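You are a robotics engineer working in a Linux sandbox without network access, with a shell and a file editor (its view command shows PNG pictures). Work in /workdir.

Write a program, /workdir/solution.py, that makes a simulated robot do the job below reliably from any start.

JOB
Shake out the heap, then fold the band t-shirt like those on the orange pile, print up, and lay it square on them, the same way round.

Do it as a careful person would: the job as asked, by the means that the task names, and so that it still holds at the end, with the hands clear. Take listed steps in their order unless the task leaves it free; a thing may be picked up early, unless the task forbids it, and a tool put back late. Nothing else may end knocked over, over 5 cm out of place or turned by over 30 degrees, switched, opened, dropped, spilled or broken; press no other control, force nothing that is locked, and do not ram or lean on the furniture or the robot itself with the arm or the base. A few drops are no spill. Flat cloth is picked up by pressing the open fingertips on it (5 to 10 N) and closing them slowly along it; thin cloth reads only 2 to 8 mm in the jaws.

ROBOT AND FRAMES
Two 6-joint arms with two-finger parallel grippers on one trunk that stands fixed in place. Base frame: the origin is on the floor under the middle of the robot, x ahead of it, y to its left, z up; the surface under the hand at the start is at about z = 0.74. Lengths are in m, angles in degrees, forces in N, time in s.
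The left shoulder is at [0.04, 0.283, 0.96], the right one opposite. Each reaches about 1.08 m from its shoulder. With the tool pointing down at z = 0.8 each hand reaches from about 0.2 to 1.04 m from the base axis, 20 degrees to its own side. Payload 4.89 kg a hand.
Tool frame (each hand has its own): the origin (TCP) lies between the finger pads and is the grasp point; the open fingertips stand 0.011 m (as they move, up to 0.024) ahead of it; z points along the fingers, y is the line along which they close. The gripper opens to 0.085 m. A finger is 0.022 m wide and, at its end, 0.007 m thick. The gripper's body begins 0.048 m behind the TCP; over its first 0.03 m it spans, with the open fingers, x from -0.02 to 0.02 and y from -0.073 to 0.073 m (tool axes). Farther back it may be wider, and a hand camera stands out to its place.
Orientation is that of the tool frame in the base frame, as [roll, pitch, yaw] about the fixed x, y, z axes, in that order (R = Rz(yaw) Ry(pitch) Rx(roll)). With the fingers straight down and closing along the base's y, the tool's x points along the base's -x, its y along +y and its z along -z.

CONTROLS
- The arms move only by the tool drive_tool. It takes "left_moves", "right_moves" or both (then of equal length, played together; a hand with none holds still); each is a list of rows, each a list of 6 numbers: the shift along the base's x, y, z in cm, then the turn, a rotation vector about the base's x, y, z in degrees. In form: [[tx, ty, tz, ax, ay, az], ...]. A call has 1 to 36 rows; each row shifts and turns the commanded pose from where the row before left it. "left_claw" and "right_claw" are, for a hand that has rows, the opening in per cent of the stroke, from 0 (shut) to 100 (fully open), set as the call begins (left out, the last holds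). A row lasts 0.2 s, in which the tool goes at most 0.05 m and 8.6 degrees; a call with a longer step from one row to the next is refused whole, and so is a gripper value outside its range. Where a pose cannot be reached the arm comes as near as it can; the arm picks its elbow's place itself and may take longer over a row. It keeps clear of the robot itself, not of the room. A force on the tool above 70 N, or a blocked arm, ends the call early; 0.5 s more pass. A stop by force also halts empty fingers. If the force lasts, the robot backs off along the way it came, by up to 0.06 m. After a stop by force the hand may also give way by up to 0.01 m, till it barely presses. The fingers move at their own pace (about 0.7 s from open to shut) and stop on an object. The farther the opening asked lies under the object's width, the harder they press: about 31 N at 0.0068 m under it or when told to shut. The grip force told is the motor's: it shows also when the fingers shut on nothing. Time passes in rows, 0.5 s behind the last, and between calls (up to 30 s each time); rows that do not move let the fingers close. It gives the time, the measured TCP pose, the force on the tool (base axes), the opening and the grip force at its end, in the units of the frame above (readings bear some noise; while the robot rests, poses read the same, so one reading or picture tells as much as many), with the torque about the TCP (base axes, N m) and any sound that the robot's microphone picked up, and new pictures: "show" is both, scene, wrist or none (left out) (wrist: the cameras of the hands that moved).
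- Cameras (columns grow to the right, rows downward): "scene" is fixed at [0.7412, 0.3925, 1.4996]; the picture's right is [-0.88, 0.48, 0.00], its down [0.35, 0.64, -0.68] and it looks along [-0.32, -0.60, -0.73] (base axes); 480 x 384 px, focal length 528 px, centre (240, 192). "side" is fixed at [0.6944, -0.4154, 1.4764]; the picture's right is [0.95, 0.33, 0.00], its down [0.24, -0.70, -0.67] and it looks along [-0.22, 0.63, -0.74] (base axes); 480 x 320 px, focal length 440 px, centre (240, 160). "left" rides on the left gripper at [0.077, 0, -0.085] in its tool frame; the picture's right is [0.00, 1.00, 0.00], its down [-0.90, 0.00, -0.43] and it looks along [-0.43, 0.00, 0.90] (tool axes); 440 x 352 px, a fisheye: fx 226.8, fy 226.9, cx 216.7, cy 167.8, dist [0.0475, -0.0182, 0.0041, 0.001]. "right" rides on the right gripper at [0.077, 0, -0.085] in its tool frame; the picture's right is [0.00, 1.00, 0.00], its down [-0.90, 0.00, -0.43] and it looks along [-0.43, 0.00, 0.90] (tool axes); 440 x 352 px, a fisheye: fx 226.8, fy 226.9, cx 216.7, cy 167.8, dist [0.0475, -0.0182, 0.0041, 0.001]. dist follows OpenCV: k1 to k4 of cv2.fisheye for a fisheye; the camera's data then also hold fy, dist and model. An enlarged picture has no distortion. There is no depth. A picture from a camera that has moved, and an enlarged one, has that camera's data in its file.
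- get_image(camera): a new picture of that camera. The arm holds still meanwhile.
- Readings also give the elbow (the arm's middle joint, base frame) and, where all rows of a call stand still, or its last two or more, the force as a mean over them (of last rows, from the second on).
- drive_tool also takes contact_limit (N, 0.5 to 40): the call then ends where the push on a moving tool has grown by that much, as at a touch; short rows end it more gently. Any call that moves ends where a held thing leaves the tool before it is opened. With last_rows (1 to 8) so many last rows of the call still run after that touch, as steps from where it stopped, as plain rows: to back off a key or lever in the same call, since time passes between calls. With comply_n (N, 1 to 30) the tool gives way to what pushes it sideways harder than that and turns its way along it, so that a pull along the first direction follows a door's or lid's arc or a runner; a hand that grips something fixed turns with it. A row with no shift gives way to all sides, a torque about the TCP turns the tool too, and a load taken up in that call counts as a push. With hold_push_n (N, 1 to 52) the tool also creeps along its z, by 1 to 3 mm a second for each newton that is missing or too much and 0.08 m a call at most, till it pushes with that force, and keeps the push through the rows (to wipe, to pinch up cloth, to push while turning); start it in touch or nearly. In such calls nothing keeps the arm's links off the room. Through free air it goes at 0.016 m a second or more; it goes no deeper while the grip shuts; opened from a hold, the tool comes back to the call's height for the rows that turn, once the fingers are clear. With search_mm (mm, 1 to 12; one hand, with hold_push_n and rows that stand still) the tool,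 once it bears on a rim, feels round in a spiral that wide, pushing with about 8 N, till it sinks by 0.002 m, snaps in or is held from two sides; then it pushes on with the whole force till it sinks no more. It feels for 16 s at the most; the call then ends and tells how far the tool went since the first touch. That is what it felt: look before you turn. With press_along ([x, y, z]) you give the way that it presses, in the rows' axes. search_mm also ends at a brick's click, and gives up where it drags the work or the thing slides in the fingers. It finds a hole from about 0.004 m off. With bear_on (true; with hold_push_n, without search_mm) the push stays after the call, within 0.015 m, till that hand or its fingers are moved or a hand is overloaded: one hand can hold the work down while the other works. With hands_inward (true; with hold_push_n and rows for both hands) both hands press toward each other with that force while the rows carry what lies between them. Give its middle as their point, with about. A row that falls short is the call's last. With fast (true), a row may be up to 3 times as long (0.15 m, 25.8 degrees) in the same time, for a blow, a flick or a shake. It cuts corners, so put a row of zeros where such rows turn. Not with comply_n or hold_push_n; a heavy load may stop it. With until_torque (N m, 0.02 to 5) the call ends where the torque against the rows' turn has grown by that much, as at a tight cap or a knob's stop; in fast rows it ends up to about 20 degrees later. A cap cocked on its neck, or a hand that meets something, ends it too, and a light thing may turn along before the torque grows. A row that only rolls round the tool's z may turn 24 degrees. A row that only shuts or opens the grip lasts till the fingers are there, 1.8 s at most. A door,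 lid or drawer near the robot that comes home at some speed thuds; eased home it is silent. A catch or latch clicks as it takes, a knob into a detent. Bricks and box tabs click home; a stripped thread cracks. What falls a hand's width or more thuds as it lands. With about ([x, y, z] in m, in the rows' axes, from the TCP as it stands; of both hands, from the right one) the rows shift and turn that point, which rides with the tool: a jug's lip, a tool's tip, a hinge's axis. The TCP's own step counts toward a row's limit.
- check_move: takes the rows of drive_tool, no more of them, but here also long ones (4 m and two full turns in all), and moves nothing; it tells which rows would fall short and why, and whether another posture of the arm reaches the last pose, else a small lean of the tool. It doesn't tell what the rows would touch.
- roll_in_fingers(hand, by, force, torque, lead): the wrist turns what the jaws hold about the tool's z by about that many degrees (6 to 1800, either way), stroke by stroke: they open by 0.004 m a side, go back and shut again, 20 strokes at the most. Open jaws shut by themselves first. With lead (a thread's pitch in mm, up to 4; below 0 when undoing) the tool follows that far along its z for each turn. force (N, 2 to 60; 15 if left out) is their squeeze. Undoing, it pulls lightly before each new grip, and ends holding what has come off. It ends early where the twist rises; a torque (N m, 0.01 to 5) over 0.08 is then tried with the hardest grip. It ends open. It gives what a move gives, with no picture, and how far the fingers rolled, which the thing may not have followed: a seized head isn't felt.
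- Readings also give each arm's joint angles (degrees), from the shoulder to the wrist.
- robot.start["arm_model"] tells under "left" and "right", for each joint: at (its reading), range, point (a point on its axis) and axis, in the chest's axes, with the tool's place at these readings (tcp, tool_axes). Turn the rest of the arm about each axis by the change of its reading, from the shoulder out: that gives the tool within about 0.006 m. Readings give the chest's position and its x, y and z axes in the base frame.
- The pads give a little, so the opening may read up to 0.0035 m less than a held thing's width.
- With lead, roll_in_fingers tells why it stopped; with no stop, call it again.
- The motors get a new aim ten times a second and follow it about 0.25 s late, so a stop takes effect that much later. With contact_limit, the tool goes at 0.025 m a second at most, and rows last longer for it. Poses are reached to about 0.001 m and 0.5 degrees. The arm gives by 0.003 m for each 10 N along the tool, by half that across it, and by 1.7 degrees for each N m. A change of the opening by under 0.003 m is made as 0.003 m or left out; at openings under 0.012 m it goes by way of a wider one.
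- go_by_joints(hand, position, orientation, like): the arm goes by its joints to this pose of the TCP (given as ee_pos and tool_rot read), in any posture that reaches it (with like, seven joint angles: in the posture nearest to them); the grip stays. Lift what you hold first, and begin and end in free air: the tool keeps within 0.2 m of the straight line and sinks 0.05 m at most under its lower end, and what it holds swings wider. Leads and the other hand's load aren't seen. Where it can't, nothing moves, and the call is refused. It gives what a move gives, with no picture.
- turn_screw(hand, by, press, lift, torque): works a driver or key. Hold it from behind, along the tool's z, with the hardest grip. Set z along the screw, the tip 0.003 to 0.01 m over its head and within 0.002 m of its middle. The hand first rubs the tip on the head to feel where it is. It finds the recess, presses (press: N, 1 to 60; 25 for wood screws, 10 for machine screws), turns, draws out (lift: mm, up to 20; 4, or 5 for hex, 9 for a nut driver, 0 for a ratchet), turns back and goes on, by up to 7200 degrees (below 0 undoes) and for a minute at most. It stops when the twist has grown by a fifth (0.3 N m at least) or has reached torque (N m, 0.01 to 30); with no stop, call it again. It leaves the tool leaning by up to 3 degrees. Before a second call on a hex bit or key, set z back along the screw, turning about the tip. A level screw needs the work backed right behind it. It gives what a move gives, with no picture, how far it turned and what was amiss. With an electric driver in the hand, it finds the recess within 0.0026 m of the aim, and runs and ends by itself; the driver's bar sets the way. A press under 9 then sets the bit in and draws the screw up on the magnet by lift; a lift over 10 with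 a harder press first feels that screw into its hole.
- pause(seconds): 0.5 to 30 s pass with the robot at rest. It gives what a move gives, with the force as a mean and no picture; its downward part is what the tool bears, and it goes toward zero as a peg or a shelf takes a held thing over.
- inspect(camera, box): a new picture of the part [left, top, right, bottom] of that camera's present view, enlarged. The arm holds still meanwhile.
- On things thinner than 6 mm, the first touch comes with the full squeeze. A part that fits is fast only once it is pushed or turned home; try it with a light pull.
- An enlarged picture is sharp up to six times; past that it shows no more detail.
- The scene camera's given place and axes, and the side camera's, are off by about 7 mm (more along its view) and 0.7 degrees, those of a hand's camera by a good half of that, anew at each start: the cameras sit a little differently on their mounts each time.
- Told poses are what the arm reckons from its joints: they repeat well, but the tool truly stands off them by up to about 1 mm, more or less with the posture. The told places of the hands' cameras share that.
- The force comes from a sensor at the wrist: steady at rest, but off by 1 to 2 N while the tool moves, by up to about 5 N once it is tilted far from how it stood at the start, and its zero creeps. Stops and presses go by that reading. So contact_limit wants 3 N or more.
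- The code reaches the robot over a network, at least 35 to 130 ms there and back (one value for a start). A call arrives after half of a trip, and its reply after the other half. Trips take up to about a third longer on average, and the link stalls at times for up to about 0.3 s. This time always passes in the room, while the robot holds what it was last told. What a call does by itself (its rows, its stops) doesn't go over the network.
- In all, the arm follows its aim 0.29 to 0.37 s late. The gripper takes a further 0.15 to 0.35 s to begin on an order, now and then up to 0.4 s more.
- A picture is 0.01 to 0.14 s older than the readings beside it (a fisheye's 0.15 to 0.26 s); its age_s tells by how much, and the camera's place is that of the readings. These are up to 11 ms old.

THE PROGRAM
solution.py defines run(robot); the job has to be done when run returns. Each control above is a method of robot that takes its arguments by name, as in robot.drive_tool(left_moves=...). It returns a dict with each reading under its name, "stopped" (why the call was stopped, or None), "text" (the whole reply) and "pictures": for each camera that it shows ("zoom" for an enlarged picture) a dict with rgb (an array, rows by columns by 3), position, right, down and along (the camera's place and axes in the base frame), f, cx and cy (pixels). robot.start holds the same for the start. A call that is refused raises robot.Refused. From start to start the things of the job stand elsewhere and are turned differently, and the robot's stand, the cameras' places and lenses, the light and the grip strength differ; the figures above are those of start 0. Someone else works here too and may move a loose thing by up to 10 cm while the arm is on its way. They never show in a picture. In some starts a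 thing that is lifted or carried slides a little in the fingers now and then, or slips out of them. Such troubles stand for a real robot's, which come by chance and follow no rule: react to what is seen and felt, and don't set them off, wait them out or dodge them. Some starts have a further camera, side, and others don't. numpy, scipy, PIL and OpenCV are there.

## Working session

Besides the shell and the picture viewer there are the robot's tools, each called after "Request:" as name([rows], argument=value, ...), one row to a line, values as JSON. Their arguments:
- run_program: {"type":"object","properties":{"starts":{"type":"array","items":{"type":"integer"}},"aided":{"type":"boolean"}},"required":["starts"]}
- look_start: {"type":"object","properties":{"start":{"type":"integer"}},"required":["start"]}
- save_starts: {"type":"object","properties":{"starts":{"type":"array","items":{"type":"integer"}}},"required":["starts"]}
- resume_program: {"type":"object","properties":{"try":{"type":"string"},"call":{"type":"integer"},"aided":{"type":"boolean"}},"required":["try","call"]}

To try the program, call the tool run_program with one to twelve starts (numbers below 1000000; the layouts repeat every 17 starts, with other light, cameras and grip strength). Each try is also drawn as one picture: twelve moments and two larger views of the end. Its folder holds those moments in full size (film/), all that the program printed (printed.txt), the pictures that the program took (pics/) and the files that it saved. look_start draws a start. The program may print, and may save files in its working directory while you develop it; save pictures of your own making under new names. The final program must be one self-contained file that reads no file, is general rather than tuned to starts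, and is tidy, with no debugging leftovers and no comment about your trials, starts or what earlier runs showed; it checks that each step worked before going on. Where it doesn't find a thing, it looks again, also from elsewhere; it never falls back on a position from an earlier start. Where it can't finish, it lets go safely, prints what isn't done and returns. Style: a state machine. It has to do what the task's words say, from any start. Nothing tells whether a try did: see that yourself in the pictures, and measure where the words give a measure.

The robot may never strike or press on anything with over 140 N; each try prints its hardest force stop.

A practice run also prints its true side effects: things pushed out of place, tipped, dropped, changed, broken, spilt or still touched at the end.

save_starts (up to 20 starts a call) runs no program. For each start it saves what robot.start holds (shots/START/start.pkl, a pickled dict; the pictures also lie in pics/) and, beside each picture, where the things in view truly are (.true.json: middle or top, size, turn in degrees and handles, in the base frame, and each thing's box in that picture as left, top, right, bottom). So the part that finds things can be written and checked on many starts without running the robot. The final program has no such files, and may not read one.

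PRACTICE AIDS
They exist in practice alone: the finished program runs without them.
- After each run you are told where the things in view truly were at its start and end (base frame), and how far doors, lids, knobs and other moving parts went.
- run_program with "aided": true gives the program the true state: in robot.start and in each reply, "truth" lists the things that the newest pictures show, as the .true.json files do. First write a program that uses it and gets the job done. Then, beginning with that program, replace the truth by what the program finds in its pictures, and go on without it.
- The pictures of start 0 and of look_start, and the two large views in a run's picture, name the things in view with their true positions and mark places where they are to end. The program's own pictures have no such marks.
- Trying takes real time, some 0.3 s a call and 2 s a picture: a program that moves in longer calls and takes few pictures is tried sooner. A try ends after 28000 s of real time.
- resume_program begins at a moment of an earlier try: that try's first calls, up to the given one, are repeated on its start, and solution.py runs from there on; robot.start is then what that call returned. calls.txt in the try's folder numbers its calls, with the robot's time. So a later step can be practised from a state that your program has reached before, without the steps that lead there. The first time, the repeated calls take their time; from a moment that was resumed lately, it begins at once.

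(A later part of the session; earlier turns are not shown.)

Request:
run_program(starts=[0,4,13,9,15,7,2,5,8,10,12,14], aided=true)

```text
start 0: the program ran to its end; ended at 67 s after 31 calls; force stops 0; side effects: none; picture: runs/004_start0/film.png
truly, at the start (base frame, m): band t-shirt middle [0.707, -0.049, 0.784], its own corners (two of the hem, then the upper outer ends) [[0.708, 0.045, 0.744], [0.725, -0.061, 0.742], [0.587, 0.043, 0.752], [0.773, 0.013, 0.741]], the middle of its top edge [0.665, -0.156, 0.744], 12% lying open
truly, at the end (base frame, m): band t-shirt middle [0.589, 0.008, 0.748], its own corners (two of the hem, then the upper outer ends) [[0.428, -0.295, 0.663], [0.811, -0.273, 0.742], [0.87, 0.081, 0.741], [0.307, 0.175, 0.754]], the middle of its top edge [0.619, 0.143, 0.742], 62% lying open
.327, 0.743], [0.555, -0.055, 0.752]] neck [0.597, 0.288, 0.743] open 0.43 top 0.784
[21] side n10 clk 50.4 (+2.9) real 118 | l [0.5903, 0.1401, 1.4384] e2 F[0.1, -1.2, -0.1] op 0.0053 ff 31.2 | r [0.5905, -0.2998, 1.3593] e1 F[-0.5, 0.5, -0.6] op 0.0021 ff 30.8
      T [[0.583, -0.31, 1.334], [0.594, -0.262, 0.91], [0.66, 0.091, 0.798], [0.596, 0.164, 1.419]] neck [0.596, 0.186, 1.099] open 0.12 top 1.437
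[22] stretch n2 clk 52.4 (+2.0) real 59 STOP stopped in row 1 (left hand): the force on the tool changed by as much as was asked; the commanded pose now lies on the row's line, as far along as the tool got | l [0.5905, 0.1639, 1.4389] e46 F[0.1, -4.4, -0.4] op 0.0053 ff 31.2 | r [0.5906, -0.324, 1.3596] e46 F[0.0, 3.6, -0.2] op 0.0021 ff 31.0
      T [[0.584, -0.331, 1.333], [0.618, -0.266, 0.916], [0.652, 0.11, 0.802], [0.596, 0.188, 1.42]] neck [0.575, 0.169, 1.095] open 0.12 top 1.437 stopped in row 1 (left hand): the force on the tool changed by as much as was asked; the commanded pose now lies on the row's line, as far along as the tool got
span 0.4879
[23] shake n6 clk 54.3 (+1.9) real 41 | l [0.5897, 0.1588, 1.4385] e1 F[0.0, -3.1, -1.5] op 0.0053 ff 30.9 | r [0.5898, -0.3194, 1.3593] e1 F[-0.7, 2.6, -0.1] op 0.0021 ff 30.9
      T [[0.583, -0.327, 1.333], [0.596, -0.269, 0.913], [0.588, 0.114, 0.796], [0.596, 0.183, 1.42]] neck [0.557, 0.173, 1.096] open 0.11 top 1.437
[24] out n6 clk 56.4 (+2.1) real 31 | l [0.8693, 0.1586, 1.4405] e1 F[1.6, -2.4, -0.1] op 0.0048 ff 30.9 | r [0.8701, -0.3191, 1.3602] e0 F[-0.6, 1.4, -2.3] op 0.0021 ff 31.1
[25] lay n15 clk 60.1 (+3.7) real 57 | l [0.3285, 0.1593, 0.7806] e2 F[0.5, -2.9, 0.1] op 0.0048 ff 30.5 | r [0.4493, -0.3193, 0.7754] e1 F[-0.9, 2.2, 0.5] op 0.0021 ff 31.0
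      T [[0.439, -0.32, 0.75], [0.812, -0.272, 0.742], [0.87, 0.081, 0.741], [0.31, 0.179, 0.761]] neck [0.619, 0.143, 0.742] open 0.61 top 0.791
[26] open n1 clk 61.6 (+1.5) real 17 | l [0.3296, 0.1595, 0.7809] e1 F[0.0, 0.1, 0.2] op 0.0517 ff 0.0 | r [0.4503, -0.3192, 0.775] e0 F[-0.4, -0.3, 0.2] op 0.0517 ff 0.0
[27] look n7 clk 64.0 (+2.4) real 16 | l [0.6406, 0.1999, 1.2804] e1 F[-1.3, 0.4, -0.9] op 0.0853 ff 0.0 | r [0.6408, -0.2005, 1.28] e1 F[0.1, 0.2, 0.2] op 0.0853 ff 0.1
      T [[0.428, -0.295, 0.663], [0.811, -0.273, 0.742], [0.87, 0.081, 0.741], [0.307, 0.175, 0.754]] neck [0.619, 0.143, 0.742] open 0.62 top 0.791
[28] zoom left
[29] zoom right
pause real 1.02237868309021
pause real 0.9904472827911377
wall 1798124091.2932448

start 4: the program ran to its end; ended at 72 s after 31 calls; force stops 0; side effects: none; picture: runs/004_start4/film.png
truly, at the start (base frame, m): band t-shirt middle [0.692, -0.106, 0.784], its own corners (two of the hem, then the upper outer ends) [[0.708, -0.013, 0.744], [0.708, -0.121, 0.742], [0.587, 0.003, 0.752], [0.767, -0.055, 0.741]], the middle of its top edge [0.634, -0.206, 0.744], 12% lying open
truly, at the end (base frame, m): band t-shirt middle [0.582, -0.071, 0.743], its own corners (two of the hem, then the upper outer ends) [[0.434, -0.352, 0.597], [0.732, -0.392, 0.742], [0.849, 0.052, 0.741], [0.313, 0.12, 0.75]], the middle of its top edge [0.634, 0.087, 0.744], 63% lying open
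, [0.554, -0.127, 0.75]] neck [0.611, 0.224, 0.742] open 0.47 top 0.807
[21] side n10 clk 52.5 (+3.6) real 136 | l [0.5905, 0.0903, 1.4406] e1 F[-0.7, -0.4, -1.5] op 0.0052 ff 14.7 | r [0.5899, -0.3505, 1.3599] e1 F[-0.3, 0.0, -0.1] op 0.0037 ff 23.6
      T [[0.59, -0.393, 1.335], [0.621, -0.373, 0.938], [0.711, 0.043, 0.795], [0.599, 0.112, 1.419]] neck [0.574, 0.041, 1.105] open 0.11 top 1.436
[22] stretch n2 clk 54.6 (+2.1) real 37 STOP stopped in row 2 (right hand): the force on the tool changed by as much as was asked; the commanded pose now lies on the row's line, as far along as the tool got | l [0.5908, 0.1156, 1.4409] e44 F[-0.4, -3.1, -1.9] op 0.0052 ff 14.7 | r [0.5901, -0.3773, 1.3603] e43 F[-0.1, 2.1, 0.4] op 0.0037 ff 23.3
      T [[0.566, -0.407, 1.334], [0.589, -0.38, 0.936], [0.612, 0.035, 0.792], [0.598, 0.138, 1.419]] neck [0.581, 0.113, 1.104] open 0.1 top 1.436 stopped in row 2 (right hand): the force on the tool changed by as much as was asked; the commanded pose now lies on the row's line, as far along as the tool got
span 0.4929
[23] shake n6 clk 56.5 (+1.9) real 33 | l [0.5914, 0.1109, 1.4389] e2 F[0.2, -2.3, -2.5] op 0.0052 ff 14.9 | r [0.5905, -0.3732, 1.3594] e1 F[0.7, 1.1, -0.1] op 0.0037 ff 23.4
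      T [[0.567, -0.405, 1.334], [0.537, -0.392, 0.942], [0.582, 0.073, 0.785], [0.598, 0.133, 1.418]] neck [0.576, 0.088, 1.099] open 0.1 top 1.434
[24] out n6 clk 58.6 (+2.1) real 34 | l [0.868, 0.1114, 1.4423] e3 F[-0.9, -1.2, -2.4] op 0.0052 ff 14.9 | r [0.8687, -0.3723, 1.3604] e1 F[0.0, 2.3, 1.3] op 0.0037 ff 23.9
[25] lay n15 clk 62.4 (+3.8) real 55 | l [0.3291, 0.1101, 0.7798] e1 F[0.7, -2.4, 0.2] op 0.0052 ff 14.3 | r [0.4497, -0.3727, 0.7753] e1 F[-0.7, 2.3, 2.2] op 0.0037 ff 24.2
      T [[0.43, -0.397, 0.749], [0.733, -0.391, 0.742], [0.849, 0.052, 0.741], [0.312, 0.129, 0.759]] neck [0.634, 0.086, 0.743] open 0.61 top 0.787
[26] open n1 clk 65.1 (+2.7) real 24 | l [0.331, 0.1097, 0.7789] e2 F[-0.3, 0.2, -0.2] op 0.0511 ff 0.1 | r [0.4502, -0.3737, 0.7746] e1 F[-0.8, -0.7, 0.1] op 0.0511 ff 0.1
[27] look n7 clk 68.3 (+3.2) real 25 | l [0.6402, 0.1499, 1.2793] e1 F[-0.1, 0.1, -0.1] op 0.0851 ff 0.0 | r [0.6401, -0.2513, 1.2796] e1 F[-0.4, -0.8, 0.0] op 0.0851 ff 0.1
      T [[0.434, -0.352, 0.597], [0.732, -0.392, 0.742], [0.849, 0.052, 0.741], [0.313, 0.12, 0.75]] neck [0.634, 0.087, 0.744] open 0.63 top 0.787
[28] zoom left
[29] zoom right
pause real 1.1111278533935547
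pause real 1.1371166706085205
wall 1798124147.547299

start 13: the program ran to its end; ended at 67 s after 31 calls; force stops 0; side effects: none; picture: runs/004_start13/film.png
truly, at the start (base frame, m): band t-shirt middle [0.681, 0.043, 0.784], its own corners (two of the hem, then the upper outer ends) [[0.677, 0.137, 0.744], [0.7, 0.032, 0.742], [0.556, 0.129, 0.752], [0.744, 0.109, 0.741]], the middle of its top edge [0.644, -0.066, 0.744], 12% lying open
truly, at the end (base frame, m): band t-shirt middle [0.677, 0.282, 0.761], its own corners (two of the hem, then the upper outer ends) [[0.772, 0.317, 0.761], [0.789, 0.305, 0.741], [0.964, 0.224, 0.755], [0.334, 0.325, 0.746]], the middle of its top edge [0.67, 0.305, 0.757], 27% lying open
.523, 0.757], [0.488, 0.36, 0.741]] neck [0.578, 0.649, 0.784] open 0.24 top 0.835
[19] down n4 clk 40.9 (+1.4) real 30 | l [0.5024, 0.3762, 0.7653] e2 F[-0.4, -0.8, 6.9] op 0.0468 ff 1.5
[20] close2 n2 clk 43.5 (+2.6) real 121 | l [0.5037, 0.3761, 0.7676] e5 F[1.8, -1.7, 13.0] op 0.0048 ff 40.2
      T [[0.642, 0.254, 0.744], [0.568, 0.505, 0.743], [0.833, 0.523, 0.757], [0.494, 0.365, 0.741]] neck [0.578, 0.649, 0.784] open 0.23 top 0.835
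[21] side n10 clk 46.2 (+2.7) real 158 | l [0.6002, 0.2506, 1.4394] e1 F[1.0, 0.8, -0.6] op 0.0045 ff 40.7 | r [0.6001, -0.1888, 1.3582] e2 F[-1.0, 0.0, 0.1] op 0.0 ff 32.6
      T [[0.469, 0.17, 0.961], [0.591, 0.023, 0.751], [0.728, 0.154, 0.802], [0.609, 0.26, 1.408]] neck [0.581, 0.217, 1.106] open 0.12 top 1.442
[22] stretch n2 clk 49.7 (+3.5) real 104 | l [0.6004, 0.3205, 1.4387] e1 F[1.2, -0.1, 0.0] op 0.0045 ff 40.8 | r [0.6001, -0.26, 1.3587] e1 F[-0.4, 0.8, -0.3] op 0.0 ff 33.2
      T [[0.538, 0.319, 0.943], [0.498, 0.229, 0.742], [0.709, 0.272, 0.792], [0.608, 0.331, 1.407]] neck [0.612, 0.337, 1.101] open 0.09 top 1.441
span 0.58
[23] shake n6 clk 52.4 (+2.7) real 101 | l [0.6017, 0.3154, 1.4384] e2 F[1.0, 0.3, -1.4] op 0.0045 ff 40.7 | r [0.6004, -0.2554, 1.3584] e1 F[-0.4, 0.1, 0.2] op 0.0 ff 33.1
      T [[0.566, 0.333, 0.94], [0.492, 0.318, 0.742], [0.701, 0.243, 0.79], [0.611, 0.326, 1.407]] neck [0.632, 0.313, 1.099] open 0.09 top 1.44
[24] out n6 clk 55.1 (+2.7) real 85 | l [0.8784, 0.3143, 1.44] e2 F[1.0, 1.1, 0.3] op 0.0045 ff 41.0 | r [0.8801, -0.2552, 1.3606] e1 F[-0.1, 0.5, 1.2] op 0.0 ff 32.7
[25] lay n15 clk 58.8 (+3.7) real 66 | l [0.3375, 0.3146, 0.781] e3 F[1.1, 0.1, -0.3] op 0.0045 ff 40.8 | r [0.4599, -0.2558, 0.7761] e1 F[-0.4, 0.2, 0.6] op 0.0 ff 32.7
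      T [[0.772, 0.317, 0.761], [0.789, 0.305, 0.741], [0.964, 0.224, 0.755], [0.331, 0.324, 0.746]] neck [0.67, 0.305, 0.757] open 0.27 top 0.811
[26] open n1 clk 60.6 (+1.8) real 20 | l [0.3381, 0.3147, 0.781] e1 F[0.2, -0.2, 0.2] op 0.0507 ff 0.2 | r [0.4601, -0.2555, 0.776] e1 F[-0.8, -0.3, 0.5] op 0.0512 ff 0.3
[27] look n7 clk 63.9 (+3.3) real 6 | l [0.6518, 0.3099, 1.2793] e2 F[-0.3, 0.1, 0.3] op 0.0848 ff 0.0 | r [0.6501, -0.0903, 1.281] e1 F[-0.7, 0.4, -0.1] op 0.0851 ff 0.0
      T [[0.772, 0.317, 0.761], [0.789, 0.305, 0.741], [0.964, 0.224, 0.755], [0.334, 0.325, 0.746]] neck [0.67, 0.305, 0.757] open 0.27 top 0.811
[28] zoom left
[29] zoom right
pause real 1.15578293800354
pause real 1.3354887962341309
wall 1798124053.9185276

start 9: the program ran to its end; ended at 71 s after 31 calls; force stops 0; side effects: none; picture: runs/004_start9/film.png
truly, at the start (base frame, m): band t-shirt middle [0.705, -0.084, 0.784], its own corners (two of the hem, then the upper outer ends) [[0.687, 0.008, 0.744], [0.725, -0.093, 0.742], [0.569, -0.017, 0.752], [0.758, -0.01, 0.741]], the middle of its top edge [0.684, -0.197, 0.744], 12% lying open
truly, at the end (base frame, m): band t-shirt middle [0.693, -0.02, 0.75], its own corners (two of the hem, then the upper outer ends) [[0.924, -0.038, 0.748], [0.648, -0.398, 0.742], [0.39, 0.058, 0.741], [0.905, 0.216, 0.747]], the middle of its top edge [0.654, 0.13, 0.742], 65% lying open
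2, 0.752], [0.562, -0.153, 0.747]] neck [0.622, 0.208, 0.742] open 0.44 top 0.804
[21] side n10 clk 52.1 (+2.6) real 109 | l [0.6005, 0.0996, 1.4391] e1 F[-0.4, -2.2, -0.4] op 0.0044 ff 20.7 | r [0.6, -0.3405, 1.3604] e1 F[-0.1, 0.7, -0.4] op 0.0079 ff 13.5
      T [[0.601, -0.37, 1.334], [0.527, -0.301, 0.994], [0.63, 0.068, 0.771], [0.609, 0.119, 1.414]] neck [0.597, 0.184, 1.112] open 0.1 top 1.433
[22] stretch n2 clk 54.0 (+1.9) real 29 STOP stopped in row 1 (left hand): the force on the tool changed by as much as was asked; the commanded pose now lies on the row's line, as far along as the tool got | l [0.6003, 0.1199, 1.4388] e50 F[-0.1, -4.5, -0.8] op 0.0044 ff 20.7 | r [0.6005, -0.3609, 1.3611] e49 F[0.4, 3.4, -0.3] op 0.0079 ff 13.9
      T [[0.601, -0.39, 1.334], [0.583, -0.383, 0.992], [0.652, 0.026, 0.778], [0.608, 0.14, 1.414]] neck [0.665, 0.131, 1.099] open 0.1 top 1.432 stopped in row 1 (left hand): the force on the tool changed by as much as was asked; the commanded pose now lies on the row's line, as far along as the tool got
span 0.4808
[23] shake n6 clk 56.0 (+2.0) real 35 | l [0.6009, 0.1149, 1.4389] e1 F[0.3, -3.8, -1.2] op 0.0044 ff 20.6 | r [0.5995, -0.3562, 1.3604] e1 F[1.0, 1.8, -1.1] op 0.0079 ff 13.9
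      T [[0.601, -0.386, 1.333], [0.523, -0.333, 0.992], [0.585, 0.058, 0.773], [0.608, 0.136, 1.415]] neck [0.633, 0.122, 1.093] open 0.11 top 1.432
[24] out n7 clk 58.1 (+2.1) real 28 | l [0.279, 0.1162, 1.4416] e2 F[0.0, -3.3, -0.6] op 0.0044 ff 21.3 | r [0.278, -0.3552, 1.3591] e2 F[0.4, 2.7, -0.1] op 0.0079 ff 14.0
[25] lay n18 clk 62.4 (+4.3) real 60 | l [0.9509, 0.1119, 0.7918] e4 F[-2.4, -6.6, 1.2] op 0.0044 ff 20.6 | r [0.8514, -0.356, 0.7827] e3 F[1.5, 5.2, 0.5] op 0.0084 ff 14.8
      T [[0.873, -0.375, 0.755], [0.529, -0.381, 0.742], [0.386, 0.061, 0.741], [0.962, 0.134, 0.769]] neck [0.654, 0.129, 0.742] open 0.71 top 0.788
[26] open n1 clk 64.6 (+2.2) real 18 | l [0.9501, 0.1104, 0.7923] e2 F[-0.4, -4.0, 0.4] op 0.0513 ff 0.0 | r [0.8505, -0.3561, 0.7837] e1 F[1.0, 3.3, -0.4] op 0.0519 ff 0.1
[27] look n8 clk 67.8 (+3.2) real 23 | l [0.6518, 0.1619, 1.2771] e4 F[0.3, 0.0, -0.1] op 0.0851 ff 0.0 | r [0.6508, -0.2408, 1.2766] e4 F[0.7, -0.6, -0.3] op 0.0851 ff 0.0
      T [[0.924, -0.038, 0.748], [0.648, -0.398, 0.742], [0.39, 0.058, 0.741], [0.905, 0.216, 0.747]] neck [0.654, 0.13, 0.742] open 0.65 top 0.785
[28] zoom left
[29] zoom right
pause real 0.9392902851104736
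pause real 1.136772632598877
wall 1798124175.007441

start 15: the program ran to its end; ended at 80 s after 31 calls; force stops 0; side effects: none; picture: runs/004_start15/film.png
truly, at the start (base frame, m): band t-shirt middle [0.693, -0.076, 0.784], its own corners (two of the hem, then the upper outer ends) [[0.648, 0.007, 0.744], [0.715, -0.078, 0.742], [0.543, -0.054, 0.752], [0.721, 0.011, 0.741]], the middle of its top edge [0.709, -0.19, 0.744], 12% lying open
truly, at the end (base frame, m): band t-shirt middle [0.61, -0.375, 0.747], its own corners (two of the hem, then the upper outer ends) [[0.742, -0.42, 0.741], [0.469, -0.433, 0.761], [0.435, -0.372, 0.571], [0.669, -0.418, 0.758]], the middle of its top edge [0.507, -0.358, 0.762], 24% lying open
] close1 n6 clk 50.1 (+2.6) real 79 | l [0.6999, -0.3127, 0.8209] e55 F[-0.4, 0.4, -0.5] op 0.0 ff 15.8
      T [[0.802, -0.362, 0.742], [0.55, -0.371, 0.764], [0.626, -0.288, 0.741], [0.718, -0.335, 0.781]] neck [0.566, -0.309, 0.773] open 0.22 top 0.804
[21] side n13 clk 52.9 (+2.8) real 70 | l [0.6455, -0.0518, 1.2652] e236 F[0.5, -0.5, -0.3] op 0.0 ff 16.4 | r [0.6723, -0.3466, 1.1956] e180 F[0.3, 0.0, -1.6] op 0.0056 ff 20.6
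      T [[0.72, -0.358, 1.039], [0.684, -0.371, 0.786], [0.673, -0.244, 0.741], [0.63, -0.348, 1.001]] neck [0.645, -0.318, 0.822] open 0.08 top 1.189 left hand out of reach, approached as far as the arm can: row 9 (row 9: joint 3 at its end (1 is at the shoulder); short by 0.041 m and 16.0 degrees)
[22] stretch n17 clk 63.5 (+10.6) real 103 | l [0.5992, 0.1702, 1.2654] e1 F[-0.2, -0.2, 0.1] op 0.0 ff 16.4 | r [0.5998, -0.4102, 1.1955] e0 F[0.2, -0.1, -1.6] op 0.0056 ff 20.9
      T [[0.647, -0.426, 1.038], [0.623, -0.419, 0.783], [0.673, -0.244, 0.741], [0.559, -0.402, 1.001]] neck [0.593, -0.365, 0.821] open 0.1 top 1.189
span 0.58
[23] shake n6 clk 65.6 (+2.1) real 23 | l [0.599, 0.165, 1.2657] e1 F[0.0, 0.2, 0.3] op 0.0 ff 15.8 | r [0.5997, -0.4046, 1.1955] e1 F[-0.3, -0.1, -1.2] op 0.0056 ff 21.3
      T [[0.647, -0.416, 1.037], [0.638, -0.425, 0.785], [0.673, -0.241, 0.741], [0.555, -0.387, 1.001]] neck [0.6, -0.367, 0.82] open 0.1 top 1.189
[24] out n8 clk 68.0 (+2.4) real 21 | l [0.2792, 0.1655, 1.4401] e1 F[0.2, -0.4, -0.6] op 0.0 ff 16.4 | r [0.2799, -0.4047, 1.3598] e0 F[0.0, 0.2, -1.6] op 0.0056 ff 21.1
[25] lay n17 clk 72.3 (+4.3) real 47 | l [0.9496, 0.1653, 0.7894] e1 F[-0.1, 0.2, 0.2] op 0.0 ff 15.5 | r [0.8494, -0.4045, 0.7799] e1 F[-1.1, -0.4, 0.8] op 0.0056 ff 21.3
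      T [[0.746, -0.419, 0.741], [0.47, -0.433, 0.761], [0.434, -0.372, 0.571], [0.673, -0.417, 0.757]] neck [0.508, -0.358, 0.762] open 0.23 top 0.796
[26] open n1 clk 74.0 (+1.7) real 11 | l [0.9494, 0.1652, 0.7899] e1 F[-0.1, 0.1, 0.4] op 0.0512 ff 0.0 | r [0.8492, -0.4047, 0.7802] e1 F[-0.2, -0.1, -0.1] op 0.0512 ff 0.2
[27] look n8 clk 76.7 (+2.7) real 9 | l [0.6502, 0.16, 1.2804] e0 F[-0.2, -0.4, 0.2] op 0.0852 ff 0.0 | r [0.6493, -0.24, 1.2802] e1 F[0.5, 0.3, -0.1] op 0.0852 ff 0.2
      T [[0.742, -0.42, 0.741], [0.469, -0.433, 0.761], [0.435, -0.372, 0.571], [0.669, -0.418, 0.758]] neck [0.507, -0.358, 0.762] open 0.24 top 0.793
[28] zoom left
[29] zoom right
pause real 0.7629101276397705
pause real 0.7681055068969727
wall 1798124194.5085976

start 7: the program ran to its end; ended at 68 s after 31 calls; force stops 0; side effects: none; picture: runs/004_start7/film.png
truly, at the start (base frame, m): band t-shirt middle [0.706, 0.147, 0.784], its own corners (two of the hem, then the upper outer ends) [[0.686, 0.239, 0.744], [0.727, 0.139, 0.742], [0.568, 0.21, 0.752], [0.757, 0.223, 0.741]], the middle of its top edge [0.689, 0.033, 0.744], 12% lying open
truly, at the end (base frame, m): band t-shirt middle [0.649, 0.062, 0.745], its own corners (two of the hem, then the upper outer ends) [[0.865, -0.269, 0.742], [0.435, -0.265, 0.715], [0.313, 0.164, 0.743], [0.902, 0.279, 0.761]], the middle of its top edge [0.633, 0.328, 0.742], 83% lying open
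 [0.85, 0.481, 0.742], [0.552, -0.004, 0.748]] neck [0.653, 0.354, 0.742] open 0.39 top 0.794
[21] side n10 clk 49.9 (+2.9) real 62 | l [0.6002, 0.2404, 1.4399] e0 F[0.2, 1.0, -1.0] op 0.004 ff 10.9 | r [0.6007, -0.2015, 1.3597] e2 F[-0.2, 0.3, -0.5] op 0.0036 ff 33.0
      T [[0.591, -0.227, 1.337], [0.503, -0.173, 0.938], [0.622, 0.234, 0.745], [0.606, 0.259, 1.422]] neck [0.59, 0.298, 1.086] open 0.09 top 1.434
[22] stretch n2 clk 52.1 (+2.2) real 25 STOP stopped in row 2 (left hand): the force on the tool changed by as much as was asked; the commanded pose now lies on the row's line, as far along as the tool got | l [0.6004, 0.2727, 1.4394] e37 F[1.0, -1.8, -1.1] op 0.004 ff 10.4 | r [0.6003, -0.2321, 1.3608] e38 F[0.2, 1.9, -0.4] op 0.0036 ff 32.6
      T [[0.591, -0.258, 1.338], [0.563, -0.257, 0.934], [0.64, 0.171, 0.752], [0.606, 0.291, 1.421]] neck [0.625, 0.307, 1.082] open 0.09 top 1.433 stopped in row 2 (left hand): the force on the tool changed by as much as was asked; the commanded pose now lies on the row's line, as far along as the tool got
span 0.5048
[23] shake n6 clk 54.0 (+1.9) real 24 | l [0.6006, 0.268, 1.4389] e1 F[0.8, -0.9, -1.4] op 0.004 ff 10.5 | r [0.6011, -0.227, 1.3595] e2 F[0.0, 1.4, -0.4] op 0.0036 ff 32.8
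      T [[0.591, -0.252, 1.339], [0.523, -0.241, 0.94], [0.598, 0.184, 0.746], [0.606, 0.287, 1.421]] neck [0.603, 0.304, 1.081] open 0.11 top 1.433
[24] out n7 clk 56.1 (+2.1) real 17 | l [0.2785, 0.2681, 1.4407] e2 F[0.8, -2.0, -0.8] op 0.004 ff 10.3 | r [0.2793, -0.2276, 1.3595] e1 F[0.0, 2.1, 0.0] op 0.0036 ff 32.4
[25] lay n17 clk 60.1 (+4.0) real 41 | l [0.949, 0.267, 0.7914] e2 F[-0.3, -1.7, 0.0] op 0.004 ff 10.2 | r [0.8496, -0.2266, 0.78] e1 F[0.1, 2.6, 1.0] op 0.0036 ff 32.8
      T [[0.86, -0.256, 0.761], [0.435, -0.266, 0.714], [0.313, 0.164, 0.743], [0.957, 0.286, 0.774]] neck [0.634, 0.326, 0.744] open 0.79 top 0.786
[26] open n1 clk 61.8 (+1.7) real 13 | l [0.9503, 0.2682, 0.7911] e1 F[1.0, 0.5, 0.3] op 0.0512 ff 0.0 | r [0.8504, -0.2278, 0.7791] e1 F[-0.1, 0.0, 0.5] op 0.0512 ff 0.0
[27] look n8 clk 64.4 (+2.6) real 12 | l [0.65, 0.3, 1.2804] e0 F[0.6, 0.7, 0.1] op 0.0852 ff 0.1 | r [0.6504, -0.1004, 1.2791] e1 F[-0.6, -0.3, 0.0] op 0.0852 ff 0.0
      T [[0.865, -0.269, 0.742], [0.435, -0.265, 0.715], [0.313, 0.164, 0.743], [0.902, 0.279, 0.761]] neck [0.633, 0.328, 0.742] open 0.83 top 0.782
[28] zoom left
[29] zoom right
pause real 1.2283380031585693
pause real 0.9566829204559326
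wall 1798124169.0922058

start 2: the program ran to its end; ended at 58 s after 29 calls; force stops 0; side effects: none; picture: runs/004_start2/film.png
truly, at the start (base frame, m): band t-shirt middle [0.713, -0.058, 0.784], its own corners (two of the hem, then the upper outer ends) [[0.668, 0.024, 0.744], [0.735, -0.06, 0.742], [0.563, -0.037, 0.752], [0.74, 0.029, 0.741]], the middle of its top edge [0.729, -0.172, 0.744], 12% lying open
truly, at the end (base frame, m): band t-shirt middle [0.906, -0.155, 0.75], its own corners (two of the hem, then the upper outer ends) [[0.858, -0.47, 0.747], [0.701, -0.226, 0.744], [0.927, 0.244, 0.745], [0.954, -0.449, 0.77]], the middle of its top edge [0.876, -0.101, 0.757], 47% lying open
n1 clk 37.1 (+1.6) real 39 | r [0.7945, -0.3015, 0.7671] e4 F[1.7, -0.6, 9.6] op 0.0036 ff 25.5
      T [[0.874, -0.351, 0.742], [0.767, -0.136, 0.742], [0.804, 0.314, 0.932], [0.789, -0.322, 0.747]] neck [0.814, 0.036, 0.751] open 0.29 top 0.947
[20] sleeves n10 clk 40.7 (+3.6) real 199 | l [0.5203, 0.1972, 1.3292] e2 F[0.5, -0.7, -0.4] op 0.0032 ff 25.9 | r [0.5219, -0.4052, 1.3285] e2 F[0.1, 0.0, -0.5] op 0.0032 ff 25.9
      T [[0.506, -0.404, 1.186], [0.472, -0.231, 0.969], [0.525, 0.221, 1.311], [0.521, -0.427, 1.308]] neck [0.5, -0.105, 1.126] open 0.18 top 1.327
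[21] stretch n2 clk 44.0 (+3.3) real 169 STOP stopped in row 2 (right hand): the force on the tool changed by as much as was asked; the commanded pose now lies on the row's line, as far along as the tool got | l [0.5198, 0.25, 1.3284] e15 F[0.5, -3.6, -0.1] op 0.0032 ff 25.6 | r [0.5204, -0.4607, 1.3282] e14 F[0.1, 3.0, -0.3] op 0.0032 ff 25.7
      T [[0.503, -0.435, 1.186], [0.482, -0.225, 1.008], [0.526, 0.272, 1.308], [0.52, -0.483, 1.308]] neck [0.499, -0.108, 1.203] open 0.18 top 1.326 stopped in row 2 (right hand): the force on the tool changed by as much as was asked; the commanded pose now lies on the row's line, as far along as the tool got
span 0.7107
[22] shake n6 clk 45.9 (+1.9) real 61 | l [0.5211, 0.2423, 1.3299] e1 F[0.2, -2.3, 0.2] op 0.0032 ff 25.9 | r [0.5208, -0.4534, 1.3298] e1 F[0.6, 1.5, -0.4] op 0.0036 ff 26.0
      T [[0.493, -0.432, 1.188], [0.468, -0.228, 1.001], [0.526, 0.264, 1.31], [0.52, -0.475, 1.31]] neck [0.491, -0.108, 1.191] open 0.17 top 1.327
[23] lay n14 clk 50.2 (+4.3) real 60 | l [0.95, 0.2426, 0.8001] e1 F[0.5, -1.6, 0.4] op 0.0032 ff 25.3 | r [0.9491, -0.4538, 0.8014] e2 F[0.6, 0.7, 0.0] op 0.0036 ff 25.8
      T [[0.853, -0.474, 0.747], [0.7, -0.227, 0.744], [0.957, 0.265, 0.781], [0.948, -0.476, 0.782]] neck [0.88, -0.107, 0.757] open 0.42 top 0.803
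[24] open n1 clk 51.9 (+1.7) real 21 | l [0.9496, 0.2434, 0.8008] e2 F[0.4, -0.6, 0.3] op 0.0512 ff 0.2 | r [0.9491, -0.4534, 0.801] e2 F[0.6, -0.6, 0.0] op 0.0517 ff 0.0
[25] look n7 clk 55.0 (+3.1) real 6 | l [0.6995, 0.1058, 1.2801] e1 F[-0.4, -0.1, 0.5] op 0.0853 ff 0.0 | r [0.6999, -0.2959, 1.2806] e1 F[-0.2, -0.5, 0.9] op 0.0853 ff 0.1
      T [[0.858, -0.47, 0.747], [0.701, -0.226, 0.744], [0.927, 0.244, 0.745], [0.954, -0.449, 0.77]] neck [0.876, -0.101, 0.757] open 0.47 top 0.787
[26] zoom left
[27] zoom right
pause real 0.928912878036499
pause real 1.0001084804534912
wall 1798124049.0221553

start 5: the program ran to its end; ended at 63 s after 29 calls; force stops 0; side effects: none; picture: runs/004_start5/film.png
truly, at the start (base frame, m): band t-shirt middle [0.719, -0.175, 0.784], its own corners (two of the hem, then the upper outer ends) [[0.701, -0.082, 0.744], [0.739, -0.183, 0.742], [0.583, -0.107, 0.752], [0.771, -0.1, 0.741]], the middle of its top edge [0.698, -0.288, 0.744], 12% lying open; folded band t-shirt middle [0.49, 0.363, 0.769], turned -98.0 degrees; folded band t-shirt middle [0.506, 0.363, 0.749], turned -101.0 degrees
truly, at the end (base frame, m): band t-shirt middle [0.822, -0.172, 0.746], its own corners (two of the hem, then the upper outer ends) [[0.547, -0.415, 0.742], [0.568, 0.032, 0.741], [0.956, 0.189, 0.764], [0.961, -0.515, 0.754]], the middle of its top edge [0.858, -0.161, 0.746], 68% lying open
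clk 43.6 (+3.8) real 100 | r [0.6102, -0.2156, 0.7667] e4 F[1.4, 1.6, 12.0] op 0.004 ff 25.1
      T [[0.959, -0.441, 0.751], [0.766, -0.148, 0.741], [0.8, 0.306, 0.933], [0.589, -0.233, 0.743]] neck [0.672, 0.124, 0.742] open 0.43 top 0.944
[20] sleeves n10 clk 46.5 (+2.9) real 127 | l [0.5189, 0.1508, 1.3299] e1 F[0.4, 0.2, -0.3] op 0.0029 ff 24.3 | r [0.5204, -0.4502, 1.3283] e2 F[0.0, 0.9, -0.2] op 0.004 ff 24.8
      T [[0.441, -0.424, 0.801], [0.454, 0.025, 0.783], [0.52, 0.168, 1.312], [0.52, -0.477, 1.303]] neck [0.469, -0.156, 1.131] open 0.18 top 1.327
[21] stretch n2 clk 49.6 (+3.1) real 85 STOP stopped in row 2 (left hand): the force on the tool changed by as much as was asked; the commanded pose now lies on the row's line, as far along as the tool got | l [0.5195, 0.2006, 1.3306] e19 F[-0.2, -3.2, -0.4] op 0.0029 ff 24.7 | r [0.5209, -0.4996, 1.329] e20 F[0.1, 2.6, -0.9] op 0.004 ff 24.1
      T [[0.528, -0.413, 0.808], [0.519, 0.038, 0.808], [0.52, 0.217, 1.311], [0.521, -0.526, 1.303]] neck [0.5, -0.161, 1.193] open 0.1 top 1.327 stopped in row 2 (left hand): the force on the tool changed by as much as was asked; the commanded pose now lies on the row's line, as far along as the tool got
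span 0.7001999999999999
[22] shake n6 clk 51.6 (+2.0) real 67 | l [0.5198, 0.1923, 1.3295] e1 F[0.2, -1.7, -0.5] op 0.0029 ff 24.9 | r [0.5198, -0.492, 1.3296] e1 F[0.1, 1.4, -1.0] op 0.004 ff 25.1
      T [[0.515, -0.417, 0.804], [0.501, 0.038, 0.799], [0.52, 0.209, 1.31], [0.52, -0.519, 1.304]] neck [0.496, -0.161, 1.179] open 0.12 top 1.328
[23] lay n14 clk 55.3 (+3.7) real 134 | l [0.9504, 0.193, 0.7989] e1 F[0.2, -0.8, -0.2] op 0.0029 ff 24.7 | r [0.9495, -0.4915, 0.7995] e1 F[-0.3, -0.2, 0.8] op 0.004 ff 25.2
      T [[0.547, -0.415, 0.742], [0.568, 0.032, 0.741], [0.953, 0.209, 0.779], [0.95, -0.518, 0.774]] neck [0.859, -0.16, 0.746] open 0.63 top 0.798
[24] open n1 clk 56.9 (+1.6) real 22 | l [0.95, 0.1928, 0.7997] e0 F[0.1, 0.5, -0.1] op 0.0507 ff 0.1 | r [0.9496, -0.4922, 0.7994] e1 F[0.0, -0.7, 1.1] op 0.0511 ff 0.1
[25] look n7 clk 59.1 (+2.2) real 8 | l [0.7001, 0.0601, 1.2797] e0 F[0.2, 0.1, -0.4] op 0.0851 ff 0.1 | r [0.6992, -0.3412, 1.2799] e1 F[-0.3, -0.3, 0.5] op 0.0851 ff 0.1
      T [[0.547, -0.415, 0.742], [0.568, 0.032, 0.741], [0.956, 0.189, 0.764], [0.961, -0.515, 0.754]] neck [0.858, -0.161, 0.746] open 0.68 top 0.782
[26] zoom left
[27] zoom right
pause real 1.3138248920440674
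pause real 1.1660518646240234
wall 1798123983.9531975

start 8: the program ran to its end; ended at 74 s after 29 calls; force stops 0; side effects: none; picture: runs/004_start8/film.png
truly, at the start (base frame, m): band t-shirt middle [0.696, 0.008, 0.784], its own corners (two of the hem, then the upper outer ends) [[0.677, 0.1, 0.744], [0.716, -0.001, 0.742], [0.559, 0.073, 0.752], [0.747, 0.083, 0.741]], the middle of its top edge [0.676, -0.106, 0.744], 12% lying open; folded band t-shirt middle [0.501, 0.667, 0.769], turned -94.0 degrees
truly, at the end (base frame, m): band t-shirt middle [0.821, 0.044, 0.746], its own corners (two of the hem, then the upper outer ends) [[0.549, -0.191, 0.741], [0.559, 0.244, 0.741], [0.958, 0.409, 0.763], [0.955, -0.286, 0.754]], the middle of its top edge [0.867, 0.047, 0.746], 71% lying open
.0472 ff 0.3
[19] close2 n2 clk 54.9 (+3.3) real 89 | r [0.5634, 0.1197, 0.7663] e4 F[0.0, -0.9, 7.0] op 0.0036 ff 19.7
      T [[0.682, 0.208, 0.742], [0.666, 0.238, 0.77], [0.799, 0.502, 0.927], [0.555, 0.104, 0.754]] neck [0.601, 0.456, 0.744] open 0.25 top 0.942
[20] sleeves n11 clk 57.9 (+3.0) real 55 | l [0.5193, 0.341, 1.329] e2 F[0.7, -0.9, -1.1] op 0.0028 ff 19.8 | r [0.5205, -0.2602, 1.3297] e1 F[0.2, 1.0, -0.5] op 0.0036 ff 19.9
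      T [[0.469, -0.189, 0.782], [0.595, 0.236, 0.77], [0.52, 0.357, 1.306], [0.52, -0.278, 1.317]] neck [0.512, 0.039, 1.116] open 0.17 top 1.325
[21] stretch n2 clk 61.5 (+3.6) real 36 STOP stopped in row 2 (left hand): the force on the tool changed by as much as was asked; the commanded pose now lies on the row's line, as far along as the tool got | l [0.5193, 0.4036, 1.3289] e7 F[0.7, -3.7, -0.4] op 0.0028 ff 20.1 | r [0.5203, -0.3219, 1.33] e8 F[0.7, 3.6, -0.5] op 0.0036 ff 19.7
      T [[0.531, -0.192, 0.808], [0.539, 0.257, 0.798], [0.52, 0.417, 1.303], [0.52, -0.34, 1.317]] neck [0.503, 0.034, 1.203] open 0.1 top 1.325 stopped in row 2 (left hand): the force on the tool changed by as much as was asked; the commanded pose now lies on the row's line, as far along as the tool got
span 0.7255
[22] shake n6 clk 63.4 (+1.9) real 24 | l [0.5201, 0.395, 1.3302] e1 F[0.6, -2.3, -0.1] op 0.0028 ff 19.9 | r [0.5206, -0.3145, 1.3296] e1 F[0.7, 1.7, -0.3] op 0.0036 ff 19.7
      T [[0.507, -0.193, 0.8], [0.529, 0.242, 0.792], [0.521, 0.408, 1.305], [0.52, -0.332, 1.317]] neck [0.491, 0.034, 1.19] open 0.12 top 1.325
[23] lay n14 clk 67.0 (+3.6) real 36 | l [0.9489, 0.3952, 0.8006] e1 F[0.4, -1.4, -0.3] op 0.0028 ff 19.5 | r [0.9501, -0.3147, 0.8003] e1 F[0.2, 2.3, 0.2] op 0.0036 ff 19.7
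      T [[0.549, -0.191, 0.741], [0.559, 0.244, 0.741], [0.95, 0.409, 0.775], [0.95, -0.332, 0.789]] neck [0.871, 0.034, 0.746] open 0.66 top 0.796
[24] open n1 clk 68.6 (+1.6) real 12 | l [0.9495, 0.3959, 0.8003] e1 F[0.1, 0.3, -0.2] op 0.0512 ff 0.1 | r [0.9504, -0.3151, 0.7998] e1 F[-0.1, 0.2, 0.9] op 0.0508 ff 0.1
[25] look n7 clk 70.7 (+2.1) real 12 | l [0.7, 0.2503, 1.2801] e0 F[0.3, -0.1, -0.6] op 0.0852 ff 0.1 | r [0.7001, -0.151, 1.2798] e1 F[0.0, 0.4, 0.5] op 0.0852 ff 0.1
      T [[0.549, -0.191, 0.741], [0.559, 0.244, 0.741], [0.958, 0.409, 0.763], [0.955, -0.286, 0.754]] neck [0.867, 0.047, 0.746] open 0.71 top 0.781
[26] zoom left
[27] zoom right
pause real 1.0753459930419922
pause real 0.9805090427398682
wall 1798124146.6229975

start 10: the program ran to its end; ended at 67 s after 31 calls; force stops 0; side effects: none; picture: runs/004_start10/film.png
truly, at the start (base frame, m): band t-shirt middle [0.727, 0.054, 0.784], its own corners (two of the hem, then the upper outer ends) [[0.718, 0.147, 0.744], [0.747, 0.043, 0.742], [0.598, 0.132, 0.752], [0.786, 0.123, 0.741]], the middle of its top edge [0.697, -0.057, 0.744], 12% lying open; folded band t-shirt middle [0.531, 0.651, 0.769], turned -74.0 degrees; folded band t-shirt middle [0.543, 0.66, 0.749], turned -76.0 degrees
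truly, at the end (base frame, m): band t-shirt middle [0.65, 0.039, 0.746], its own corners (two of the hem, then the upper outer ends) [[0.582, -0.224, 0.742], [0.816, -0.241, 0.742], [0.724, 0.08, 0.741], [0.373, 0.246, 0.76]], the middle of its top edge [0.72, 0.323, 0.742], 68% lying open
 0.741], [0.61, -0.018, 0.75]] neck [0.694, 0.335, 0.742] open 0.45 top 0.79
[21] side n10 clk 50.0 (+2.8) real 139 | l [0.6504, 0.2504, 1.4393] e1 F[-2.0, -2.0, -1.4] op 0.004 ff 33.8 | r [0.6503, -0.1899, 1.3599] e0 F[-0.2, 1.2, -1.0] op 0.0032 ff 33.8
      T [[0.631, -0.227, 1.214], [0.633, -0.187, 0.99], [0.641, 0.127, 0.783], [0.658, 0.271, 1.42]] neck [0.718, 0.292, 1.107] open 0.1 top 1.435
[22] stretch n2 clk 51.9 (+1.9) real 55 STOP stopped in row 1 (right hand): the force on the tool changed by as much as was asked; the commanded pose now lies on the row's line, as far along as the tool got | l [0.6498, 0.2672, 1.4388] e53 F[-2.2, -4.6, -1.3] op 0.004 ff 33.8 | r [0.6492, -0.2067, 1.3613] e53 F[0.1, 3.9, 0.0] op 0.0032 ff 33.7
      T [[0.608, -0.223, 1.224], [0.665, -0.209, 0.99], [0.67, 0.115, 0.792], [0.657, 0.288, 1.419]] neck [0.719, 0.288, 1.104] open 0.11 top 1.433 stopped in row 1 (right hand): the force on the tool changed by as much as was asked; the commanded pose now lies on the row's line, as far along as the tool got
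span 0.4739
[23] shake n6 clk 54.0 (+2.1) real 70 | l [0.6497, 0.263, 1.4393] e1 F[-2.1, -3.4, -1.0] op 0.004 ff 33.7 | r [0.6498, -0.2019, 1.3604] e1 F[0.1, 3.6, -0.7] op 0.0032 ff 33.7
      T [[0.601, -0.218, 1.216], [0.626, -0.198, 0.987], [0.604, 0.102, 0.807], [0.657, 0.284, 1.42]] neck [0.654, 0.307, 1.105] open 0.11 top 1.434
[24] out n4 clk 55.5 (+1.5) real 21 | l [0.4989, 0.2629, 1.4409] e2 F[-0.7, -4.1, -1.3] op 0.004 ff 33.9 | r [0.4995, -0.2024, 1.3594] e1 F[-0.2, 4.0, -0.2] op 0.0032 ff 34.3
[25] fling n10 clk 58.5 (+3.0) real 60 | l [0.3885, 0.2625, 0.7915] e2 F[0.5, -3.6, -0.4] op 0.004 ff 33.5 | r [0.5083, -0.2023, 0.7841] e2 F[-1.0, 3.9, 0.1] op 0.0032 ff 34.4
      T [[0.584, -0.223, 0.742], [0.817, -0.241, 0.742], [0.724, 0.08, 0.741], [0.373, 0.279, 0.771]] neck [0.722, 0.324, 0.742] open 0.67 top 0.788
[26] open n1 clk 61.3 (+2.8) real 30 | l [0.3881, 0.2622, 0.791] e1 F[-0.8, 0.4, 0.0] op 0.0517 ff 0.1 | r [0.5076, -0.2025, 0.7836] e1 F[-0.1, 0.1, -0.5] op 0.0517 ff 0.1
[27] look n7 clk 63.7 (+2.4) real 7 | l [0.7013, 0.3096, 1.2789] e2 F[-0.7, 0.3, -0.2] op 0.0851 ff 0.2 | r [0.7017, -0.0908, 1.2793] e2 F[0.5, -0.1, -1.6] op 0.0851 ff 0.1
      T [[0.582, -0.224, 0.742], [0.816, -0.241, 0.742], [0.724, 0.08, 0.741], [0.373, 0.246, 0.76]] neck [0.72, 0.323, 0.742] open 0.68 top 0.777
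[28] zoom left
[29] zoom right
pause real 1.147036075592041
pause real 0.9820892810821533
wall 1798124082.4402425

start 12: the program ran to its end; ended at 63 s after 31 calls; force stops 0; side effects: none; picture: runs/004_start12/film.png
truly, at the start (base frame, m): band t-shirt middle [0.727, 0.117, 0.784], its own corners (two of the hem, then the upper outer ends) [[0.735, 0.211, 0.744], [0.744, 0.103, 0.742], [0.614, 0.219, 0.752], [0.798, 0.174, 0.741]], the middle of its top edge [0.676, 0.014, 0.744], 12% lying open; folded band t-shirt middle [0.457, 0.669, 0.769], turned -94.0 degrees; folded band t-shirt middle [0.473, 0.668, 0.749], turned -96.0 degrees
truly, at the end (base frame, m): band t-shirt middle [0.658, 0.081, 0.747], its own corners (two of the hem, then the upper outer ends) [[0.478, -0.201, 0.75], [0.866, -0.203, 0.755], [0.69, 0.118, 0.741], [0.369, 0.279, 0.755]], the middle of its top edge [0.729, 0.325, 0.75], 66% lying open
0.872, 0.493, 0.79], [0.57, 0.051, 0.744]] neck [0.66, 0.405, 0.759] open 0.48 top 0.798
[21] side n10 clk 46.1 (+2.8) real 115 | l [0.6498, 0.2901, 1.4391] e1 F[0.6, 1.0, -0.7] op 0.0042 ff 21.1 | r [0.6513, -0.1512, 1.36] e2 F[-0.2, 0.2, -0.5] op 0.0023 ff 20.9
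      T [[0.655, -0.173, 1.339], [0.7, -0.105, 0.965], [0.674, 0.17, 0.756], [0.658, 0.309, 1.416]] neck [0.66, 0.327, 1.075] open 0.14 top 1.431
[22] stretch n2 clk 48.8 (+2.7) real 75 STOP stopped in row 2 (left hand): the force on the tool changed by as much as was asked; the commanded pose now lies on the row's line, as far along as the tool got | l [0.6501, 0.3309, 1.4386] e29 F[0.6, -1.5, -1.2] op 0.0042 ff 20.7 | r [0.6515, -0.1914, 1.3611] e29 F[-0.1, 2.9, -0.6] op 0.0023 ff 21.4
      T [[0.654, -0.214, 1.341], [0.689, -0.199, 0.966], [0.703, 0.139, 0.78], [0.658, 0.35, 1.416]] neck [0.688, 0.315, 1.072] open 0.12 top 1.43 stopped in row 2 (left hand): the force on the tool changed by as much as was asked; the commanded pose now lies on the row's line, as far along as the tool got
span 0.5223
[23] shake n6 clk 50.8 (+2.0) real 61 | l [0.6501, 0.326, 1.439] e0 F[0.3, -0.6, -1.0] op 0.0042 ff 20.6 | r [0.6496, -0.186, 1.3605] e1 F[0.6, 2.4, 0.1] op 0.0023 ff 21.1
      T [[0.652, -0.208, 1.34], [0.659, -0.2, 0.965], [0.661, 0.131, 0.772], [0.658, 0.345, 1.416]] neck [0.674, 0.318, 1.07] open 0.13 top 1.431
[24] out n4 clk 52.4 (+1.6) real 43 | l [0.4992, 0.3256, 1.4409] e1 F[-0.2, -2.7, -0.9] op 0.0042 ff 20.9 | r [0.4987, -0.1864, 1.3597] e1 F[0.1, 2.2, 0.1] op 0.0023 ff 21.0
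[25] fling n10 clk 55.3 (+2.9) real 111 | l [0.3889, 0.3262, 0.7913] e2 F[1.2, -3.1, 0.2] op 0.0034 ff 20.7 | r [0.5079, -0.1864, 0.7847] e2 F[-0.6, 2.3, 0.6] op 0.0019 ff 20.7
      T [[0.485, -0.197, 0.762], [0.866, -0.203, 0.755], [0.69, 0.118, 0.741], [0.374, 0.342, 0.768]] neck [0.733, 0.325, 0.751] open 0.67 top 0.786
[26] open n1 clk 57.3 (+2.0) real 29 | l [0.3895, 0.3261, 0.7916] e2 F[0.1, -0.2, 0.3] op 0.0517 ff 0.1 | r [0.5095, -0.1865, 0.7847] e2 F[0.0, -0.1, 0.4] op 0.0513 ff 0.1
[27] look n7 clk 59.9 (+2.6) real 15 | l [0.6993, 0.3502, 1.2811] e1 F[-0.1, -0.5, 0.3] op 0.0851 ff 0.1 | r [0.7015, -0.0502, 1.2807] e2 F[-0.4, 0.0, 0.2] op 0.0851 ff 0.1
      T [[0.478, -0.201, 0.75], [0.866, -0.203, 0.755], [0.69, 0.118, 0.741], [0.369, 0.279, 0.755]] neck [0.729, 0.325, 0.75] open 0.66 top 0.786
[28] zoom left
[29] zoom right
pause real 1.3060486316680908
pause real 1.2754220962524414
wall 1798124009.55174

start 14: the program ran to its end; ended at 67 s after 31 calls; force stops 0; side effects: none; picture: runs/004_start14/film.png
truly, at the start (base frame, m): band t-shirt middle [0.68, -0.201, 0.784], its own corners (two of the hem, then the upper outer ends) [[0.644, -0.114, 0.744], [0.702, -0.206, 0.742], [0.533, -0.163, 0.752], [0.717, -0.118, 0.741]], the middle of its top edge [0.683, -0.316, 0.744], 12% lying open; folded band t-shirt middle [0.528, 0.401, 0.769], turned -73.0 degrees
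truly, at the end (base frame, m): band t-shirt middle [0.67, -0.173, 0.745], its own corners (two of the hem, then the upper outer ends) [[0.494, -0.479, 0.7], [0.843, -0.433, 0.742], [0.8, -0.066, 0.741], [0.381, 0.015, 0.747]], the middle of its top edge [0.716, 0.073, 0.742], 73% lying open
[0.614, -0.251, 0.741]] neck [0.68, 0.105, 0.742] open 0.43 top 0.811
[21] side n10 clk 50.0 (+2.8) real 55 | l [0.6497, 0.0001, 1.4395] e1 F[1.4, -0.4, -0.8] op 0.0031 ff 39.8 | r [0.6498, -0.4401, 1.3592] e1 F[-0.6, 1.7, 0.2] op 0.0047 ff 39.6
      T [[0.652, -0.474, 1.33], [0.607, -0.452, 0.989], [0.671, -0.031, 0.79], [0.662, 0.013, 1.407]] neck [0.636, 0.05, 1.123] open 0.1 top 1.442
[22] stretch n2 clk 51.6 (+1.6) real 21 STOP stopped in row 1 (right hand): the force on the tool changed by as much as was asked; the commanded pose now lies on the row's line, as far along as the tool got | l [0.651, 0.0134, 1.4377] e57 F[1.5, -3.2, -1.3] op 0.0031 ff 39.6 | r [0.6507, -0.4539, 1.3596] e56 F[0.1, 4.0, 0.5] op 0.0047 ff 39.7
      T [[0.652, -0.486, 1.325], [0.626, -0.441, 0.984], [0.688, -0.073, 0.793], [0.663, 0.026, 1.405]] neck [0.661, 0.057, 1.117] open 0.11 top 1.44 stopped in row 1 (right hand): the force on the tool changed by as much as was asked; the commanded pose now lies on the row's line, as far along as the tool got
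span 0.46730000000000005
[23] shake n6 clk 53.4 (+1.8) real 27 | l [0.6501, 0.0079, 1.4375] e1 F[2.5, -2.6, -2.2] op 0.0031 ff 40.3 | r [0.65, -0.4492, 1.3597] e0 F[0.3, 2.8, -0.9] op 0.0047 ff 40.2
      T [[0.653, -0.481, 1.324], [0.597, -0.406, 0.984], [0.632, -0.038, 0.789], [0.661, 0.021, 1.405]] neck [0.667, 0.051, 1.114] open 0.09 top 1.439
[24] out n4 clk 54.9 (+1.5) real 13 | l [0.4981, 0.0091, 1.4423] e3 F[0.8, -2.3, -0.3] op 0.0031 ff 40.3 | r [0.498, -0.4484, 1.36] e2 F[0.1, 3.6, -0.1] op 0.0047 ff 39.3
[25] fling n11 clk 58.0 (+3.1) real 42 | l [0.3911, 0.0082, 0.7902] e1 F[1.1, -3.1, 0.4] op 0.0031 ff 39.9 | r [0.5104, -0.4492, 0.7838] e1 F[-0.1, 3.4, -0.1] op 0.0043 ff 40.3
      T [[0.488, -0.468, 0.744], [0.843, -0.433, 0.742], [0.8, -0.066, 0.741], [0.377, 0.016, 0.753]] neck [0.716, 0.073, 0.742] open 0.73 top 0.795
[26] open n1 clk 60.4 (+2.4) real 18 | l [0.3907, 0.008, 0.7893] e1 F[-0.7, 0.2, 0.5] op 0.0511 ff 0.1 | r [0.5119, -0.4501, 0.7847] e2 F[-0.1, 0.7, -0.2] op 0.0507 ff 0.1
[27] look n7 clk 63.3 (+2.9) real 13 | l [0.7006, 0.059, 1.2801] e1 F[-0.1, 0.9, 0.0] op 0.085 ff 0.1 | r [0.7012, -0.3412, 1.2803] e2 F[0.5, 0.4, -0.2] op 0.0846 ff 0.0
      T [[0.494, -0.479, 0.7], [0.843, -0.433, 0.742], [0.8, -0.066, 0.741], [0.381, 0.015, 0.747]] neck [0.716, 0.073, 0.742] open 0.73 top 0.777
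[28] zoom left
[29] zoom right
pause real 0.8653280735015869
pause real 0.793806791305542
wall 1798124177.7075925
```

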